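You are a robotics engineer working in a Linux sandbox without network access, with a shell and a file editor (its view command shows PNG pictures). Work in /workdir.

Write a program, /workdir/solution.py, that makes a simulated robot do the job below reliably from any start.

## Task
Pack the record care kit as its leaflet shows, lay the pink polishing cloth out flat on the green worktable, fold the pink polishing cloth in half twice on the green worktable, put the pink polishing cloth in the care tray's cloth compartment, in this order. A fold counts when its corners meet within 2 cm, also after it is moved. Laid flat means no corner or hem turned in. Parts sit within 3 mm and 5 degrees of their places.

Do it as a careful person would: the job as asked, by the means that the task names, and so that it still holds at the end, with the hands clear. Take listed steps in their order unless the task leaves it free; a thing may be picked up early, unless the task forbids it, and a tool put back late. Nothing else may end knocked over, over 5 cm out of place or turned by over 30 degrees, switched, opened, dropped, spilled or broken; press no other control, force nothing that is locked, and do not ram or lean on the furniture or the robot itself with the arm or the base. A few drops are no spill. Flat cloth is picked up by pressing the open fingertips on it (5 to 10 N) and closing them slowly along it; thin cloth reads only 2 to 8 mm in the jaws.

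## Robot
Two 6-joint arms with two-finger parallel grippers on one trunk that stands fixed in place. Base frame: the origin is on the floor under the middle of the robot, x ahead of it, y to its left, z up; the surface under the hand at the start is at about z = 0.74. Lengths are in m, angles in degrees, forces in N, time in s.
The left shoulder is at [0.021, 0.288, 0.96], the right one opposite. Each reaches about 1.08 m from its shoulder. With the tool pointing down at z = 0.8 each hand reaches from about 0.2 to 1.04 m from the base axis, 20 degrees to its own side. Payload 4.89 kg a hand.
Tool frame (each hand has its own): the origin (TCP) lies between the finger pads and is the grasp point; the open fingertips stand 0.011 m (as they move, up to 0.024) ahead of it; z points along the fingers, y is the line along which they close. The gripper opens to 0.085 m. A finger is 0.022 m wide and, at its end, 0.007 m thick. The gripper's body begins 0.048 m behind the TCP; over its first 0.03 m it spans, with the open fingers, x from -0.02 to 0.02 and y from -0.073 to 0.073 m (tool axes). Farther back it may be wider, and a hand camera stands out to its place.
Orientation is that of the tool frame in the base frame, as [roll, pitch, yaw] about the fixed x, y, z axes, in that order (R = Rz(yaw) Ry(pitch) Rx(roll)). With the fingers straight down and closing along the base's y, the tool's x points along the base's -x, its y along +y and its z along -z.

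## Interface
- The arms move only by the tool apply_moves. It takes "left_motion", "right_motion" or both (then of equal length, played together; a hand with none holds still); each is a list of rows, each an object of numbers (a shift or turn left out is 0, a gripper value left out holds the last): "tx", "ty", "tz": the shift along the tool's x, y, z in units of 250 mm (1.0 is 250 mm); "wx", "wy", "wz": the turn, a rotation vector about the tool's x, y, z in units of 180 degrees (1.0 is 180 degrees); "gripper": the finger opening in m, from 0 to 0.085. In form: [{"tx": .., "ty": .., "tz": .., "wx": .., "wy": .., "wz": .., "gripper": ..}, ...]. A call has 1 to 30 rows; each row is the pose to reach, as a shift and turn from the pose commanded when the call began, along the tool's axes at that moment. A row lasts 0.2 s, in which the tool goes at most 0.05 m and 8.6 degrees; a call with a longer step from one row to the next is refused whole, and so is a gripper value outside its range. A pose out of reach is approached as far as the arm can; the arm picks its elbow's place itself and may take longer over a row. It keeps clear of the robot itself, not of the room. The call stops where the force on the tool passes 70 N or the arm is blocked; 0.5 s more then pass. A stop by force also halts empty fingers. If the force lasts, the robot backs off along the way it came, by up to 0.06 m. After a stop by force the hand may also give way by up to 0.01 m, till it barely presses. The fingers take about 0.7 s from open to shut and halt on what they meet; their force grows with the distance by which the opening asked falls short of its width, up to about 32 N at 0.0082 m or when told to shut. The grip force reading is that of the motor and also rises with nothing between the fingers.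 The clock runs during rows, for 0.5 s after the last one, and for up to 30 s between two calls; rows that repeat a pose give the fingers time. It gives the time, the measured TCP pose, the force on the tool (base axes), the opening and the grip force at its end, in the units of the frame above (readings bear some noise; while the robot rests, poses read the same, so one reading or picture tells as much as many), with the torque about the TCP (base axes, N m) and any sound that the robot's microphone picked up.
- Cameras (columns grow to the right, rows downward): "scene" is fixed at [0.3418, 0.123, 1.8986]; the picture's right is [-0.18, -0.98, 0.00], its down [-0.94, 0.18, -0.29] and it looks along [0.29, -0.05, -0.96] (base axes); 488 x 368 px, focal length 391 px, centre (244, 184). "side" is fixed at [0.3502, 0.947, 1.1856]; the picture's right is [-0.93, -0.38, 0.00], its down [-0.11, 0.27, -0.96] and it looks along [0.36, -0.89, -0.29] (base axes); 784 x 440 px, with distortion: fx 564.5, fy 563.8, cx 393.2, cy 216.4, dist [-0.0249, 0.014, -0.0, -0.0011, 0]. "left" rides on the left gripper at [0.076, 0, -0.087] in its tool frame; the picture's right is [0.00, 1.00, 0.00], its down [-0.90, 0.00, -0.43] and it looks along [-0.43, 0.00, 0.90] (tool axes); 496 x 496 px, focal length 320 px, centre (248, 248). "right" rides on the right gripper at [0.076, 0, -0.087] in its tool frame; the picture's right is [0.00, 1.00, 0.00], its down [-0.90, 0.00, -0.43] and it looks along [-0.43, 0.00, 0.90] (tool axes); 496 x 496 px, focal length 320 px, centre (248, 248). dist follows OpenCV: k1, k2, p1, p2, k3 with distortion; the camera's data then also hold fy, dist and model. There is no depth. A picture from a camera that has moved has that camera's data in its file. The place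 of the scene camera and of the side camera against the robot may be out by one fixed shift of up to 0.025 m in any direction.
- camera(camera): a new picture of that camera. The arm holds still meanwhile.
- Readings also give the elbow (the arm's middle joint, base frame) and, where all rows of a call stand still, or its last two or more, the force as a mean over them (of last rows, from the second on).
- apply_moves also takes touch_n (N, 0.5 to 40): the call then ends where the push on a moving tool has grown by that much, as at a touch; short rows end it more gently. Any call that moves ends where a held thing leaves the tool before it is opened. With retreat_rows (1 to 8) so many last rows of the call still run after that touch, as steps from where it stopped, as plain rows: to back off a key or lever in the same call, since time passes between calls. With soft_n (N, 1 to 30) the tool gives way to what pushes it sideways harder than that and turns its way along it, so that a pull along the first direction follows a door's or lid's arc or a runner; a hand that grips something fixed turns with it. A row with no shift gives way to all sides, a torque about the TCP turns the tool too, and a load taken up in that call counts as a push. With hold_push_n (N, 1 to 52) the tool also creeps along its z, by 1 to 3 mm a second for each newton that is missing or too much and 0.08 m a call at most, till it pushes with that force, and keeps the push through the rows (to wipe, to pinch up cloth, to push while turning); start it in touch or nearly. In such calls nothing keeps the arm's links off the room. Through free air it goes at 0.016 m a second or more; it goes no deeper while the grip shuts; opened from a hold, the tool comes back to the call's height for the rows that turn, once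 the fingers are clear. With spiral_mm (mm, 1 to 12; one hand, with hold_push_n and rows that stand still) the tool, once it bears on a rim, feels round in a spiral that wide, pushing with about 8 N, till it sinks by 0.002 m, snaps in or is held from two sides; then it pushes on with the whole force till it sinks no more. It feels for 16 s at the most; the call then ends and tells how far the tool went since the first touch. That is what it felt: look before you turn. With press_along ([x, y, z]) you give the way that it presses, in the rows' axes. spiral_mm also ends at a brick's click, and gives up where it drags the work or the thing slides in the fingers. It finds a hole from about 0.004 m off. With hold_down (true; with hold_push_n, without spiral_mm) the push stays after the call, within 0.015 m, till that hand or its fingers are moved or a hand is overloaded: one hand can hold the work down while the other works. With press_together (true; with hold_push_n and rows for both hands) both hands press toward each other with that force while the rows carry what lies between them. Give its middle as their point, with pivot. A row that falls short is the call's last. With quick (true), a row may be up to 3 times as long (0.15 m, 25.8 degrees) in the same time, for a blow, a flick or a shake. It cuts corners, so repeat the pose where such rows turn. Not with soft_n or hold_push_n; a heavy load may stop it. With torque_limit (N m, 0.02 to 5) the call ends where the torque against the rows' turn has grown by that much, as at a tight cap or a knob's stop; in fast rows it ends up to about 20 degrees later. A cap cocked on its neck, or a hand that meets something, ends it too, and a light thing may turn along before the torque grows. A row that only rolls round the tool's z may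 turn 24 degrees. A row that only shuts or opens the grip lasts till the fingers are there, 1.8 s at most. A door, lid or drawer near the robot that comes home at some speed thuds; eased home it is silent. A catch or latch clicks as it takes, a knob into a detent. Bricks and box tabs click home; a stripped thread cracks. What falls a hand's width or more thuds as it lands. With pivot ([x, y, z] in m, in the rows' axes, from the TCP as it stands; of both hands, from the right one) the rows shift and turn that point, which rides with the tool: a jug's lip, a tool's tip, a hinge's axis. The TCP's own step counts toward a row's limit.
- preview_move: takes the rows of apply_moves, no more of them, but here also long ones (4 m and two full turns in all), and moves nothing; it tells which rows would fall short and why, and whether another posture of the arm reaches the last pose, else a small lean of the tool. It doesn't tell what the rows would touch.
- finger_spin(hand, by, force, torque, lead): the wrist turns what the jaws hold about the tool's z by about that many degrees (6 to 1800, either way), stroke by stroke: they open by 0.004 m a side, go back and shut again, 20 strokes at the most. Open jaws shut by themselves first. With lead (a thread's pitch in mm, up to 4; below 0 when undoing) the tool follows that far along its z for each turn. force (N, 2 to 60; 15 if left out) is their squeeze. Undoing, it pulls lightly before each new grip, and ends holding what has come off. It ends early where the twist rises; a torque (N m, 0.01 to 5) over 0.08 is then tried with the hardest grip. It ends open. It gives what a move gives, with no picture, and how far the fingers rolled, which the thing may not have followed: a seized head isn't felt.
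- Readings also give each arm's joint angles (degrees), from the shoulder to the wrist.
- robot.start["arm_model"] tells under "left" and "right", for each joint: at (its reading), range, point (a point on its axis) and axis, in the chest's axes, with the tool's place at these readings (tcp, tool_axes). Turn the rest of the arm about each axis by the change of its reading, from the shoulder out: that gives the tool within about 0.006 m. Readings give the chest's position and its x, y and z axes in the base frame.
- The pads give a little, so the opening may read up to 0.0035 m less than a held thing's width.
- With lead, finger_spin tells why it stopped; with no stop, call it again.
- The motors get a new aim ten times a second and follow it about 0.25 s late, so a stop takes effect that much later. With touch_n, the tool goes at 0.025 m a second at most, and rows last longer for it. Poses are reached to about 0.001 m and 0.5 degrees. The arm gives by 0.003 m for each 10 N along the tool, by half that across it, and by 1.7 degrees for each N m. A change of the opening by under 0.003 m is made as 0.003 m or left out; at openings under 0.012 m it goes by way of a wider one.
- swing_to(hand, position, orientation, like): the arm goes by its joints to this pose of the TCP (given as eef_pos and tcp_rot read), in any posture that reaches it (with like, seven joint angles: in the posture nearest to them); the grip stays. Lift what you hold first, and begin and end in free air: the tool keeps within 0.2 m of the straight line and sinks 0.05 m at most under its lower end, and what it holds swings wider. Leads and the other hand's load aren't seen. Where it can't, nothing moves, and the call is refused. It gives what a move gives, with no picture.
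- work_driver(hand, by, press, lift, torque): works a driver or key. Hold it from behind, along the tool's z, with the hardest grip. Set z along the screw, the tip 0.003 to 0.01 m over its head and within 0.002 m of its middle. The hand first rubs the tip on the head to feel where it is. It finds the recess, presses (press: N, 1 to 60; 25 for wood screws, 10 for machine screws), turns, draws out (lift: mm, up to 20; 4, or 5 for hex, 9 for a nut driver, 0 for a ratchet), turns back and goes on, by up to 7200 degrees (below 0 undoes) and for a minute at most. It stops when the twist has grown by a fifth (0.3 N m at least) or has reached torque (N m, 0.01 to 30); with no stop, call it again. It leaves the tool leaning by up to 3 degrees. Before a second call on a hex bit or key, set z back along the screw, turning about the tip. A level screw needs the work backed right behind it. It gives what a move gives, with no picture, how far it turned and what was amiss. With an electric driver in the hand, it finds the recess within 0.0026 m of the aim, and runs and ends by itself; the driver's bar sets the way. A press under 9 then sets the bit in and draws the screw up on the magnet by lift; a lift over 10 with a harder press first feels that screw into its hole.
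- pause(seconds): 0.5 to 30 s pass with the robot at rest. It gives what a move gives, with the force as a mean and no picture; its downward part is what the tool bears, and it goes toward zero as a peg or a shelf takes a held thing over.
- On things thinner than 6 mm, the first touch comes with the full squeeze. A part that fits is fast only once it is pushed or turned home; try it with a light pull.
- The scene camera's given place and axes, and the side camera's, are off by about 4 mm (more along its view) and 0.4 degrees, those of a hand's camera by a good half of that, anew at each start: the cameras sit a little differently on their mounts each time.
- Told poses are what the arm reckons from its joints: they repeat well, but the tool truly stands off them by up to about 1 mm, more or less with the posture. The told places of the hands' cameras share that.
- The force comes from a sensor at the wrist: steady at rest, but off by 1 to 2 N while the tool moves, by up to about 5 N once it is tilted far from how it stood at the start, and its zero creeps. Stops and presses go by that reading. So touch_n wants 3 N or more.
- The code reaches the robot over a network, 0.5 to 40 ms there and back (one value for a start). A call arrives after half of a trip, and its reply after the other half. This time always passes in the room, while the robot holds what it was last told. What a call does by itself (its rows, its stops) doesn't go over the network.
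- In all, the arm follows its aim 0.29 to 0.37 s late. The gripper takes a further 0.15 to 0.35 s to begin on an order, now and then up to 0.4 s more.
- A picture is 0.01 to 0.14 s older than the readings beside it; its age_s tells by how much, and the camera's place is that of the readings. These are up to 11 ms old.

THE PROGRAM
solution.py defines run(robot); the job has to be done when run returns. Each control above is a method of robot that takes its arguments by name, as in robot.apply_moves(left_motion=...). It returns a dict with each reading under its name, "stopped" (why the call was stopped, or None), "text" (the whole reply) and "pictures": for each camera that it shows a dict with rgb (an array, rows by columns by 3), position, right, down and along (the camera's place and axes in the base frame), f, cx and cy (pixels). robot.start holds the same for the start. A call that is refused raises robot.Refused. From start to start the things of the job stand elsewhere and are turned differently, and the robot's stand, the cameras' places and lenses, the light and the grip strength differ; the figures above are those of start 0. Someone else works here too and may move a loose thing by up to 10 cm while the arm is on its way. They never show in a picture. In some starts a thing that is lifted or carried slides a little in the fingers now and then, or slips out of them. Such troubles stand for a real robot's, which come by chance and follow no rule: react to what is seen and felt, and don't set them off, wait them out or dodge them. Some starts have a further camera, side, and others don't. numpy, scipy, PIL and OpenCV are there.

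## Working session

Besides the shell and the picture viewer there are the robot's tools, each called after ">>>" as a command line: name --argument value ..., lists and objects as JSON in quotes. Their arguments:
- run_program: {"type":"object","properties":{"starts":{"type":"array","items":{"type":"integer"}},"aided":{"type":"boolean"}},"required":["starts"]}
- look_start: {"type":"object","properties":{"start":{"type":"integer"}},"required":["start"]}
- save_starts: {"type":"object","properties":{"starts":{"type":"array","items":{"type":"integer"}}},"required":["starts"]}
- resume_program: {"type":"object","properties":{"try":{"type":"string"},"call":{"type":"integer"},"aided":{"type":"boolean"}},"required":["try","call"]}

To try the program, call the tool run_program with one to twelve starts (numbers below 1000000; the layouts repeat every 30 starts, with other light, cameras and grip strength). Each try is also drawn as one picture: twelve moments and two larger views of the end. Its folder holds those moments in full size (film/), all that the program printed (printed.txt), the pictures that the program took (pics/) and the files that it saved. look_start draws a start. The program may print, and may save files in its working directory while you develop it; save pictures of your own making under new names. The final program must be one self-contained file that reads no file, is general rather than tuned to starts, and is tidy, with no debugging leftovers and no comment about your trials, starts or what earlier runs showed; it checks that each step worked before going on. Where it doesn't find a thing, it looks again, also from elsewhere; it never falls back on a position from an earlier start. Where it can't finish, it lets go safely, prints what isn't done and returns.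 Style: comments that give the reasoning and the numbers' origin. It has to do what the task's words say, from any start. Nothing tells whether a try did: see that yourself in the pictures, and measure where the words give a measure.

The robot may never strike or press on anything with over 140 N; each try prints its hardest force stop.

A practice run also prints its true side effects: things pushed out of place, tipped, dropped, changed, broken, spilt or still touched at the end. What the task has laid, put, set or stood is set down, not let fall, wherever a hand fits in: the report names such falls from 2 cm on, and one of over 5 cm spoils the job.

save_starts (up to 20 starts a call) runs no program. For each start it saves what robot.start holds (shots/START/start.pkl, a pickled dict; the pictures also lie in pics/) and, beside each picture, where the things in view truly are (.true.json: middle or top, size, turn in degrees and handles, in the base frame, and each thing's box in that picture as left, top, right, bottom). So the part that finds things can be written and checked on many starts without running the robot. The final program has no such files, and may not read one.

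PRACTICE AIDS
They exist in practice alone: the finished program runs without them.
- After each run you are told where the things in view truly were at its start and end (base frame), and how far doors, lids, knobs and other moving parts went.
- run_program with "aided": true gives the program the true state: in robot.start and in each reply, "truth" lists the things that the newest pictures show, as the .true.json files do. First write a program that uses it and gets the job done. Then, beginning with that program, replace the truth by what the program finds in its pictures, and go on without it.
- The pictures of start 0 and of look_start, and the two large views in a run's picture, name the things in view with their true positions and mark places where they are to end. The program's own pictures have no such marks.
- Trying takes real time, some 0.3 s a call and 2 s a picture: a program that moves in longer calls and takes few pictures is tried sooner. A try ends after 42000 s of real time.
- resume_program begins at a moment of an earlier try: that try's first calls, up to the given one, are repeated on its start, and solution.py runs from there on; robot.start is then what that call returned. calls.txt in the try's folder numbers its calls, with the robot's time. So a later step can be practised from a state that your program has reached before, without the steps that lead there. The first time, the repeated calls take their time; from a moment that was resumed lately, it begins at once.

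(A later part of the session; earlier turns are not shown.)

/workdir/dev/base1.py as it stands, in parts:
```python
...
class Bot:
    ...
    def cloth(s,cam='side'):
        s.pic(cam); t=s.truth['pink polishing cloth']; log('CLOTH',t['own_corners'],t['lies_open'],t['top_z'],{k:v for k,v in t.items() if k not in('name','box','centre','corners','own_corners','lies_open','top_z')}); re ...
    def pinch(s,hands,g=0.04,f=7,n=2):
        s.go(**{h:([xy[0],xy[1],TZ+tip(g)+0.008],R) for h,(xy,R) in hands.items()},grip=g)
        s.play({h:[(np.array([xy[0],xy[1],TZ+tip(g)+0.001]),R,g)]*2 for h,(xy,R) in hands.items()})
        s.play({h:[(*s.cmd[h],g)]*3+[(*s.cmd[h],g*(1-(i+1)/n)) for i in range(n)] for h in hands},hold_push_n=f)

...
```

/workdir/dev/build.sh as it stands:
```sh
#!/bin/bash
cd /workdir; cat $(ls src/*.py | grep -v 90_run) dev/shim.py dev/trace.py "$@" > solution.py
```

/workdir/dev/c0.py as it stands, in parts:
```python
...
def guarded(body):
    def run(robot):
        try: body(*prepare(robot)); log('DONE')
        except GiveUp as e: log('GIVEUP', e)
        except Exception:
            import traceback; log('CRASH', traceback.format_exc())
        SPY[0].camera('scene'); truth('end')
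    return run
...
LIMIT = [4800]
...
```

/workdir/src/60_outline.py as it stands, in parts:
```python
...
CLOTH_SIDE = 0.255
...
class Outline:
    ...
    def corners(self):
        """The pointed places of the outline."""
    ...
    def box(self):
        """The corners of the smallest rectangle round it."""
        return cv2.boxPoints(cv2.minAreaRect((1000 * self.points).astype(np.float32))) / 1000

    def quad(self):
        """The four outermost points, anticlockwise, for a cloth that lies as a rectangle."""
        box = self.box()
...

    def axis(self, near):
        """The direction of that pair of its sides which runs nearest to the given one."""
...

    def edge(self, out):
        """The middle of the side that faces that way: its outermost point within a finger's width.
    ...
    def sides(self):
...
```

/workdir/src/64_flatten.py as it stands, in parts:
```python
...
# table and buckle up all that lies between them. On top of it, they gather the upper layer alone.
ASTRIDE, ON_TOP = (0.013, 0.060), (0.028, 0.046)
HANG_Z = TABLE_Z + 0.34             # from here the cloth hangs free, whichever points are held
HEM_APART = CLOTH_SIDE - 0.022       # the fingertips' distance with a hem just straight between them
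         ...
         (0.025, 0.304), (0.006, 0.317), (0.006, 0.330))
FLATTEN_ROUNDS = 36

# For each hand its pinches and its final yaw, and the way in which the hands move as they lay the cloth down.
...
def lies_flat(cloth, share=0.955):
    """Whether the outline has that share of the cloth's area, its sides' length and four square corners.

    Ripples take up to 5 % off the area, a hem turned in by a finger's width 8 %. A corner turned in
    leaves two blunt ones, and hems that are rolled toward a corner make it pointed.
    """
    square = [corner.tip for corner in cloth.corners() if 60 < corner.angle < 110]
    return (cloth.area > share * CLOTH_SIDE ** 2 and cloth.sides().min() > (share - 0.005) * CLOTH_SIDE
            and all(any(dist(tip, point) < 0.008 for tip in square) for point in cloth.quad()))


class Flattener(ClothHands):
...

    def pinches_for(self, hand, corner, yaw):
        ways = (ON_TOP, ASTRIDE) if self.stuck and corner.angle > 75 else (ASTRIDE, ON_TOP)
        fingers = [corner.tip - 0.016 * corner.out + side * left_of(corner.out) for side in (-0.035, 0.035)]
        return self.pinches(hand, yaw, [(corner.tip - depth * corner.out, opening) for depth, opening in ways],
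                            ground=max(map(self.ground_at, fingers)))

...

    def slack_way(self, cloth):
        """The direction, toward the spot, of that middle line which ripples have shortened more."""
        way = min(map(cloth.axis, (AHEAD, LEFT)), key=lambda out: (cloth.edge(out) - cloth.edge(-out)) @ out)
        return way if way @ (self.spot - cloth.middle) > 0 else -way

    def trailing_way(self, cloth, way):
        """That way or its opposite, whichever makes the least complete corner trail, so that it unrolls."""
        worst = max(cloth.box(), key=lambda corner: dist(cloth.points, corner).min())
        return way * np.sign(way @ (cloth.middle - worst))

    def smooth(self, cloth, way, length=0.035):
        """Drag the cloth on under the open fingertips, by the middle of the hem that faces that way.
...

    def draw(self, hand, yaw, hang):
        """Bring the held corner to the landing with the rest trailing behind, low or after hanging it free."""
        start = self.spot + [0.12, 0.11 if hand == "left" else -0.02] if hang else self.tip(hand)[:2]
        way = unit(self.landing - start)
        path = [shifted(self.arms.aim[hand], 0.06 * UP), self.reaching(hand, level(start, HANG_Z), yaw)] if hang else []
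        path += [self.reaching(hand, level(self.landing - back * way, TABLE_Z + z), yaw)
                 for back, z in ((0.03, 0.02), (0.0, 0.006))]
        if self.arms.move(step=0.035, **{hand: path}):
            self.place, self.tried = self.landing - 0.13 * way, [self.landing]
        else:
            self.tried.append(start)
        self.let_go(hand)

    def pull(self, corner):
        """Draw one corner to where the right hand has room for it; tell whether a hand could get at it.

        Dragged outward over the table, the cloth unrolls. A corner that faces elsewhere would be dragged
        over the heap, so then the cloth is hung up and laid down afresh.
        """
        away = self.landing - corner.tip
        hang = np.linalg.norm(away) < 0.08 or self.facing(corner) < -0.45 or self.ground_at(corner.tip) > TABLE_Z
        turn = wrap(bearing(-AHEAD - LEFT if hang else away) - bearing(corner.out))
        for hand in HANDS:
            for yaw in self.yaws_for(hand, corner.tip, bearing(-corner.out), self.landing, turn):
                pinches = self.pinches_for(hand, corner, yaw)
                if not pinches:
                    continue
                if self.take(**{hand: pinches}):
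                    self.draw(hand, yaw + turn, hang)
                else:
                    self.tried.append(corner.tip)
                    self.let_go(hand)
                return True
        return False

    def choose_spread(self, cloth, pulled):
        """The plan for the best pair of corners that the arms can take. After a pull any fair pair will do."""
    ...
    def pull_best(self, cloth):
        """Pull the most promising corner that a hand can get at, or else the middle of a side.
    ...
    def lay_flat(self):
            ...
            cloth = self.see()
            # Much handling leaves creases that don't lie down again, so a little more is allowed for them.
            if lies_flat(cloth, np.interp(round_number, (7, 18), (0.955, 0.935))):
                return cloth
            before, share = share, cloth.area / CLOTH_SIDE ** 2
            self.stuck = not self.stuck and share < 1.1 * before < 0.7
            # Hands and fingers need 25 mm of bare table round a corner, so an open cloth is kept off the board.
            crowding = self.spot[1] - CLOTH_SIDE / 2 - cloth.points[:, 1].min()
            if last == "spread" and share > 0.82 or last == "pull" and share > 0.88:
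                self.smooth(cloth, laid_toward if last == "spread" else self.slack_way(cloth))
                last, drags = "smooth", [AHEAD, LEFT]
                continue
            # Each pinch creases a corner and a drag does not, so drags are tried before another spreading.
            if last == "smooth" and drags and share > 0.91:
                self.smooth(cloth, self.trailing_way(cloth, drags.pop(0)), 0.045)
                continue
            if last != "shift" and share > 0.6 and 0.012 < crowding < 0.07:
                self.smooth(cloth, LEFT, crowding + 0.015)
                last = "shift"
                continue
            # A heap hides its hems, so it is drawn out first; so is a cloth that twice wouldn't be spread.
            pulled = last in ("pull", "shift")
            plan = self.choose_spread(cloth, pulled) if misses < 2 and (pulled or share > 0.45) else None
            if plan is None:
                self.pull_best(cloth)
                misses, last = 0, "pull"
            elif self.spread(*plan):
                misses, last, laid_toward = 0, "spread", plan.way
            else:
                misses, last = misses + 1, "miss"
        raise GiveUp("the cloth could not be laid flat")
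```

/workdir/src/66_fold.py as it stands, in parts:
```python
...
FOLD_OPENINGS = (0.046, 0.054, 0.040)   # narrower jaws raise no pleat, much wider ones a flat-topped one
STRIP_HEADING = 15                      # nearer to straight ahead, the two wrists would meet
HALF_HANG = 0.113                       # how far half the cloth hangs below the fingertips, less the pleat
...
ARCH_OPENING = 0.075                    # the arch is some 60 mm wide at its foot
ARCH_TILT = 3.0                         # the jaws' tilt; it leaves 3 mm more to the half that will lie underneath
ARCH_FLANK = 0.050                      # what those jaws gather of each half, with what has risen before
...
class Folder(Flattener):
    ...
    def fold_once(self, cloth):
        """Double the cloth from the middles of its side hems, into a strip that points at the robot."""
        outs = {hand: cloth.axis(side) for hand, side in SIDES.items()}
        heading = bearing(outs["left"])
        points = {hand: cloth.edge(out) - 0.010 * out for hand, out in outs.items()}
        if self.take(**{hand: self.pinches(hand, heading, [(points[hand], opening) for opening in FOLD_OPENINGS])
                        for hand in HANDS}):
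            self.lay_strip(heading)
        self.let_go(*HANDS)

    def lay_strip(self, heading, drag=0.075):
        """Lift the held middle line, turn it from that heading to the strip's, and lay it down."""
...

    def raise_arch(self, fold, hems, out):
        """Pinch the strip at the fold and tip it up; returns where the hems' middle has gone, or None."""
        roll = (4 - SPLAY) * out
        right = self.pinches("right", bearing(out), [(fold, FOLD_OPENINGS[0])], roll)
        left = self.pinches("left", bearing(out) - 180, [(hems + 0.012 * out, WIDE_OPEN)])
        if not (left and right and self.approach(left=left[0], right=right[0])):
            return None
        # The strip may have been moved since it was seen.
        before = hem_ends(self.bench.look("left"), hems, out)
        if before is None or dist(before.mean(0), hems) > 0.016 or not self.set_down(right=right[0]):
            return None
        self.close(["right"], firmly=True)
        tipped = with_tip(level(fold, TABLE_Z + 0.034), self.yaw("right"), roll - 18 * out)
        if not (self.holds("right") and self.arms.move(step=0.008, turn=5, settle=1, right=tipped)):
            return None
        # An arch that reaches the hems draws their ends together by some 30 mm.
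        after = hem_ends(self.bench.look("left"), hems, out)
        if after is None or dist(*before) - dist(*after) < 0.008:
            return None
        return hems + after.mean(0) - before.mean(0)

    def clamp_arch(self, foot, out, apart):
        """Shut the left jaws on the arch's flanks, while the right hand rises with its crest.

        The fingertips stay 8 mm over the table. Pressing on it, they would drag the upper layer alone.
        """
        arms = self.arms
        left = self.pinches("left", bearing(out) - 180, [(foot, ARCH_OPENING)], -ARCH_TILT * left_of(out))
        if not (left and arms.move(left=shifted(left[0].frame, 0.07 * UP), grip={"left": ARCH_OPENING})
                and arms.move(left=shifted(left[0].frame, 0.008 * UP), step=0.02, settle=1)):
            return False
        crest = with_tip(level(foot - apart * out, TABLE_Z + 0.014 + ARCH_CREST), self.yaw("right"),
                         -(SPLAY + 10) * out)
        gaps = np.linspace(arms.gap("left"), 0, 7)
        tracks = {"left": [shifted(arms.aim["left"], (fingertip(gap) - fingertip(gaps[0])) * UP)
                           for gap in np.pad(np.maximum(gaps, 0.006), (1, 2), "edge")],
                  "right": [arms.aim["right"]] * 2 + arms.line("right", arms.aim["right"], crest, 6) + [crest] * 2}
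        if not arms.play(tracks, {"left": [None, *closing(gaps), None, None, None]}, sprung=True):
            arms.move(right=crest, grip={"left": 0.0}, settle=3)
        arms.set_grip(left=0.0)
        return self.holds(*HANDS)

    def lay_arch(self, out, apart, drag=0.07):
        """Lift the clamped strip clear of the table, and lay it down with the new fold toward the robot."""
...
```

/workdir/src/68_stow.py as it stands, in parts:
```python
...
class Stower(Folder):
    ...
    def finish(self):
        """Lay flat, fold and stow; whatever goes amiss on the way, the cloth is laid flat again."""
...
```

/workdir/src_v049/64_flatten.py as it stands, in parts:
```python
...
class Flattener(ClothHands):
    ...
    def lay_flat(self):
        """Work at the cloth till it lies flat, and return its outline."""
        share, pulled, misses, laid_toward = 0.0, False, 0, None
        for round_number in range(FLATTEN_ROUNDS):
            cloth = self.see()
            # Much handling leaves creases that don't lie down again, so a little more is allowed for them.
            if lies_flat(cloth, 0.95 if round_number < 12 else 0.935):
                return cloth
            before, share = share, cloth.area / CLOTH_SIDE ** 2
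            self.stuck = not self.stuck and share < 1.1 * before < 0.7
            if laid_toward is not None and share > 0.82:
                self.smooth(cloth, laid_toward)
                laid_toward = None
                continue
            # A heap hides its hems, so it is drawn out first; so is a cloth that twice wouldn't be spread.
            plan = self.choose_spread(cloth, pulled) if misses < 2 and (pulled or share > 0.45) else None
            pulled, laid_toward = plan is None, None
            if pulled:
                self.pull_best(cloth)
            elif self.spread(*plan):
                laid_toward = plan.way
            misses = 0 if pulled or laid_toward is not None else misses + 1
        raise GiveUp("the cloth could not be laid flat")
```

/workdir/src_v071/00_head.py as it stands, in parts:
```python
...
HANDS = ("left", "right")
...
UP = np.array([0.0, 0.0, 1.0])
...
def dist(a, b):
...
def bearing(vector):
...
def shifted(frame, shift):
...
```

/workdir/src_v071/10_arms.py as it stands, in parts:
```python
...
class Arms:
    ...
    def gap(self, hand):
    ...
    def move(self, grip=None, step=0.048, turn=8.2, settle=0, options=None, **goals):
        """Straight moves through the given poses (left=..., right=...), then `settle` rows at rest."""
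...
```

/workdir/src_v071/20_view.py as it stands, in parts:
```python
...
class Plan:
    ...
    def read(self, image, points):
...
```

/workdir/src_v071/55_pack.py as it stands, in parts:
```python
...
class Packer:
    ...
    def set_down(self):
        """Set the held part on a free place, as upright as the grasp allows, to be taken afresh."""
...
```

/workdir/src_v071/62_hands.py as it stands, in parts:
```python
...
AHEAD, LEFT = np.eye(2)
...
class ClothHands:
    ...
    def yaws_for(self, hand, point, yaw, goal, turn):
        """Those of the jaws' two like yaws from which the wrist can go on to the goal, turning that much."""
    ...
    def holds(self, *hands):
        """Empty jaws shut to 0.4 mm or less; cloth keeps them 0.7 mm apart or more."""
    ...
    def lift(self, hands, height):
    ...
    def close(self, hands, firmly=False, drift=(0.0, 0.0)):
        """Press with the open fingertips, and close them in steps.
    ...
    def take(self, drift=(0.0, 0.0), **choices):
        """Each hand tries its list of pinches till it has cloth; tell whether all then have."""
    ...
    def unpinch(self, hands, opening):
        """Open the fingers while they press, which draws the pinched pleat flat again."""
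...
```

```bash
cd /workdir; cp -r src src_v072; python - <<'E'
import re
def sub(path, old, new):
    s=open(path).read(); assert s.count(old)==1,(path,old,s.count(old)); open(path,'w').write(s.replace(old,new))
F='src/64_flatten.py'
sub(F,'''ASTRIDE, ON_TOP = (0.013, 0.060), (0.028, 0.046)
''','''ASTRIDE, ON_TOP, FAR_IN = (0.013, 0.060), (0.028, 0.046), (0.042, 0.046)
BLUNT = 105                         # a point that is blunter than this is a fold, and may have a corner under it
''')
sub(F,'''    square = [corner.tip for corner in cloth.corners() if 60 < corner.angle < 110]
    return (cloth.area > share * CLOTH_SIDE ** 2 and cloth.sides().min() > (share - 0.005) * CLOTH_SIDE
            and all(any(dist(tip, point) < 0.008 for tip in square) for point in cloth.quad()))
''','''    square, quad = [corner.tip for corner in cloth.corners() if 60 < corner.angle < 110], cloth.quad()
    return (cloth.area > share * CLOTH_SIDE ** 2 and cloth.sides().min() > (share - 0.005) * CLOTH_SIDE
            and np.ptp(dist(quad[:2], quad[2:])) < (1 - share) * CLOTH_SIDE + 0.001
            and all(any(dist(tip, point) < 0.008 for tip in square) for point in quad))
''')
sub(F,'''    def pinches_for(self, hand, corner, yaw):
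        ways = (ON_TOP, ASTRIDE) if self.stuck and corner.angle > 75 else (ASTRIDE, ON_TOP)
''','''    def pinches_for(self, hand, corner, yaw, ways=None):
        ways = ways or ((ON_TOP, ASTRIDE) if self.stuck and corner.angle > 75 else (ASTRIDE, ON_TOP))
''')
sub(F,'''    def slack_way(self, cloth):
        """The direction, toward the spot, of that middle line which ripples have shortened more."""
        way = min(map(cloth.axis, (AHEAD, LEFT)), key=lambda out: (cloth.edge(out) - cloth.edge(-out)) @ out)
        return way if way @ (self.spot - cloth.middle) > 0 else -way

    def trailing_way(self, cloth, way):
        """That way or its opposite, whichever makes the least complete corner trail, so that it unrolls."""
        worst = max(cloth.box(), key=lambda corner: dist(cloth.points, corner).min())
        return way * np.sign(way @ (cloth.middle - worst))
''','''    def shortfall(self, cloth, way):
        """By how much ripples and rolls have shortened the middle line that runs that way."""
        out = cloth.axis(way)
        return CLOTH_SIDE - (cloth.edge(out) - cloth.edge(-out)) @ out

    def unroll(self, cloth, way):
        """Drag the cloth that way or the opposite one, by its sounder hem, so that the other trails and unrolls."""
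        def soundness(out):
            return sum(sorted(corner.chance for corner in cloth.corners() if (corner.tip - cloth.middle) @ out > 0)[-2:])

        out = max((way, -way), key=lambda out: soundness(out) + 0.1 * np.sign(out @ (self.spot - cloth.middle)))
        self.smooth(cloth, out, 0.035 + np.clip(1.5 * self.shortfall(cloth, way), 0, 0.05))

    def fetch(self, cloth):
        """Drag an open cloth back to the spot."""
        out = cloth.axis(self.spot - cloth.middle)
        self.smooth(cloth, out, max((self.spot - cloth.middle) @ out, 0.03))
''')
sub(F,'''    def draw(self, hand, yaw, hang):''','''    def draw(self, hand, yaw, hang, marks=BY_THE_TIP):''')
sub(F,'''                 for back, z in ((0.03, 0.02), (0.0, 0.006))]''','''                 for back, z in marks]''')
sub(F,'''FLATTEN_ROUNDS = 36
''','''# The last fingertip places of a pull: how far short of the landing, and how high. What is held far in would
# be run over by its own tip, so it is carried higher and laid out backward.
BY_THE_TIP = ((0.03, 0.02), (0.0, 0.006))
BEHIND_THE_TIP = ((0.09, 0.06), (-0.02, 0.07), (0.0, 0.04), (0.02, 0.015), (0.035, 0.006))
FLATTEN_ROUNDS = 36
''')
sub(F,'''        for hand in HANDS:
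            for yaw in self.yaws_for(hand, corner.tip, bearing(-corner.out), self.landing, turn):
                pinches = self.pinches_for(hand, corner, yaw)
''','''        # A pinch astride a fold would crimp the flap under it for good.
        ways, marks = ((FAR_IN, ON_TOP, ASTRIDE), BEHIND_THE_TIP) if corner.angle > BLUNT else (None, BY_THE_TIP)
        for hand in HANDS:
            for yaw in self.yaws_for(hand, corner.tip, bearing(-corner.out), self.landing, turn):
                pinches = self.pinches_for(hand, corner, yaw, ways)
''')
sub(F,'''self.draw(hand, yaw + turn, hang)''','''self.draw(hand, yaw + turn, hang, marks)''')
sub(F,'''                self.smooth(cloth, laid_toward if last == "spread" else self.slack_way(cloth))
                last, drags = "smooth", [AHEAD, LEFT]
                continue
            # Each pinch creases a corner and a drag does not, so drags are tried before another spreading.
            if last == "smooth" and drags and share > 0.91:
                self.smooth(cloth, self.trailing_way(cloth, drags.pop(0)), 0.045)
                continue
''','''                self.smooth(cloth, laid_toward)
                last, drags = "smooth", [AHEAD, LEFT]
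                continue
            # Each pinch creases a corner and a drag does not, so drags are tried before another spreading.
            if drags and share > (0.88 if last == "pull" else 0.8):
                drags.sort(key=lambda way: self.shortfall(cloth, way))
                self.unroll(cloth, drags.pop())
                last = "smooth"
                continue
''')
sub(F,'''            if last == "spread" and share > 0.82 or last == "pull" and share > 0.88:''','''            if last == "spread" and share > 0.78:''')
sub(F,'''            plan = self.choose_spread(cloth, pulled) if misses < 2 and (pulled or share > 0.45) else None
            if plan is None:
                self.pull_best(cloth)
                misses, last = 0, "pull"
''','''            plan = self.choose_spread(cloth, pulled or share > 0.8) if misses < 2 and (pulled or share > 0.45) else None
            drags = []
            if plan is None and share > 0.8 and last != "shift":
                self.fetch(cloth)
                misses, last = 0, "shift"
            elif plan is None:
                self.pull_best(cloth)
                misses, last, drags = 0, "pull", [AHEAD, LEFT]
''')
G='src/66_fold.py'
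sub(G,'ARCH_TILT = 3.0 ','ARCH_TILT = 4.5 ')
sub(G,'''        if self.take(**{hand: self.pinches(hand, heading, [(points[hand], opening) for opening in FOLD_OPENINGS])
                        for hand in HANDS}):
            self.lay_strip(heading)
''','''        pinches = {hand: self.pinches(hand, heading, [(points[hand], opening) for opening in FOLD_OPENINGS])
                   for hand in HANDS}
        if not all(pinches.values()):
            self.fetch(cloth)
        elif self.take(**pinches):
            self.lay_strip(heading)
''')
sub(G,'''        right = self.pinches("right", bearing(out), [(fold, FOLD_OPENINGS[0])], roll)
''','''        right = self.pinches("right", bearing(out), [(fold - 0.003 * index * out, opening)
                                                     for index, opening in enumerate(FOLD_OPENINGS)], roll)
''')
sub(G,'''        if before is None or dist(before.mean(0), hems) > 0.016 or not self.set_down(right=right[0]):
            return None
        self.close(["right"], firmly=True)
''','''        if before is None or dist(before.mean(0), hems) > 0.016 or not any(map(self.pinch_both_layers, right)):
            return None
''')
sub(G,'''    def raise_arch(self, fold, hems, out):''','''    def pinch_both_layers(self, pinch):
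        """Pinch the strip with the right hand. A pleat of the upper layer alone is drawn flat again."""
        if not self.set_down(right=pinch):
            return False
        self.close(["right"], firmly=True)
        if self.arms.gap("right") > TWO_LAYERS:
            return True
        self.arms.move(right=shifted(self.arms.aim["right"], -0.008 * UP), options={"sprung": True})
        self.unpinch(["right"], pinch.opening)
        self.lift(["right"], 0.03)
        return False

    def raise_arch(self, fold, hems, out):''')
sub(G,'''        return self.holds(*HANDS)

    def lay_arch''','''        return self.holds(*HANDS) and arms.gap("left") > TWO_LAYERS

    def lay_arch''')
sub(G,'''STRIP_HEADING = 15 ''','''TWO_LAYERS = 0.0027                     # a pleat of one layer reads some 2 mm in the jaws, one of two 3 to 5 mm
STRIP_HEADING = 15 ''')
E
sed -n '/def lay_flat/,$p' src/64_flatten.py; cat dev/n2.py; grep -n "\.box()" src/*.py
```

```text
    def lay_flat(self):
        """Work at the cloth till it lies flat, and return its outline."""
        share, misses, last, laid_toward, drags = 0.0, 0, None, None, []
        for round_number in self.rounds:
            cloth = self.see()
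            # Much handling leaves creases that don't lie down again, so a little more is allowed for them.
            if lies_flat(cloth, np.interp(round_number, (7, 18), (0.955, 0.935))):
                return cloth
            before, share = share, cloth.area / CLOTH_SIDE ** 2
            self.stuck = not self.stuck and share < 1.1 * before < 0.7
            # Hands and fingers need 25 mm of bare table round a corner, so an open cloth is kept off the board.
            crowding = self.spot[1] - CLOTH_SIDE / 2 - cloth.points[:, 1].min()
            if last == "spread" and share > 0.78:
                self.smooth(cloth, laid_toward)
                last, drags = "smooth", [AHEAD, LEFT]
                continue
            # Each pinch creases a corner and a drag does not, so drags are tried before another spreading.
            if drags and share > (0.88 if last == "pull" else 0.8):
                drags.sort(key=lambda way: self.shortfall(cloth, way))
                self.unroll(cloth, drags.pop())
                last = "smooth"
                continue
            if last != "shift" and share > 0.6 and 0.012 < crowding < 0.07:
                self.smooth(cloth, LEFT, crowding + 0.015)
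                last = "shift"
                continue
            # A heap hides its hems, so it is drawn out first; so is a cloth that twice wouldn't be spread.
            pulled = last in ("pull", "shift")
            plan = self.choose_spread(cloth, pulled or share > 0.8) if misses < 2 and (pulled or share > 0.45) else None
            drags = []
            if plan is None and share > 0.8 and last != "shift":
                self.fetch(cloth)
                misses, last = 0, "shift"
            elif plan is None:
                self.pull_best(cloth)
                misses, last, drags = 0, "pull", [AHEAD, LEFT]
            elif self.spread(*plan):
                misses, last, laid_toward = 0, "spread", plan.way
            else:
                misses, last = misses + 1, "miss"
        raise GiveUp("the cloth could not be laid flat")


def body(r, f): f.finish()
run = guarded(body)
src/60_outline.py:97:        box = self.box()
```

```bash
cd /workdir; cat > dev/n3.py <<'E'
LIMIT[0] = 900
def body(r, f): f.finish()
run = guarded(body)
E
dev/build.sh dev/c0.py dev/n1.py dev/n3.py; (timeout 280 python dev/mock2.py 0 >/tmp/o0 2>&1; tail -3 /tmp/o0; grep -E 'CRASH|Error|GIVEUP|DONE|^> |^R ' /tmp/mock/log.txt | cut -c1-100 | tail -30)
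```

```text
0 sim time 203 max stretch 0.948
min stretch 0.49 least hand distance 0.024
> lay_flat 
> pull ([0.701 0.235],[-0.992 -0.126],90.61,0.8625,0)
> draw left,29.53,False,((0.03,0.02),(0,0.006))
> spread {left,right},{left,right},[1. 0.]
> smooth [1. 0.]
> smooth [-1. -0.],0.06298
> smooth [0. 1.],0.05156
R lay_flat open 0.26 area 1.012 real 1
> fold_once 
R strip True v15 far   26  181 near  110   74 top 53 spans [129. 257.] real 1
> fold_twice 
R raise_arch None
R quarter True v21 | al   26  -16 -126 lat  181  113   39 dz    0    0   31 top 53 | err 210 spans [
> put_away 0
> stow 
R stowgrip True 1.6
R tray v25 | al   26  -16 -126 lat  181  113   39 dz    0    0   31 top 53 | err 210 spans [128.1 12
R put_away True
DONE
```

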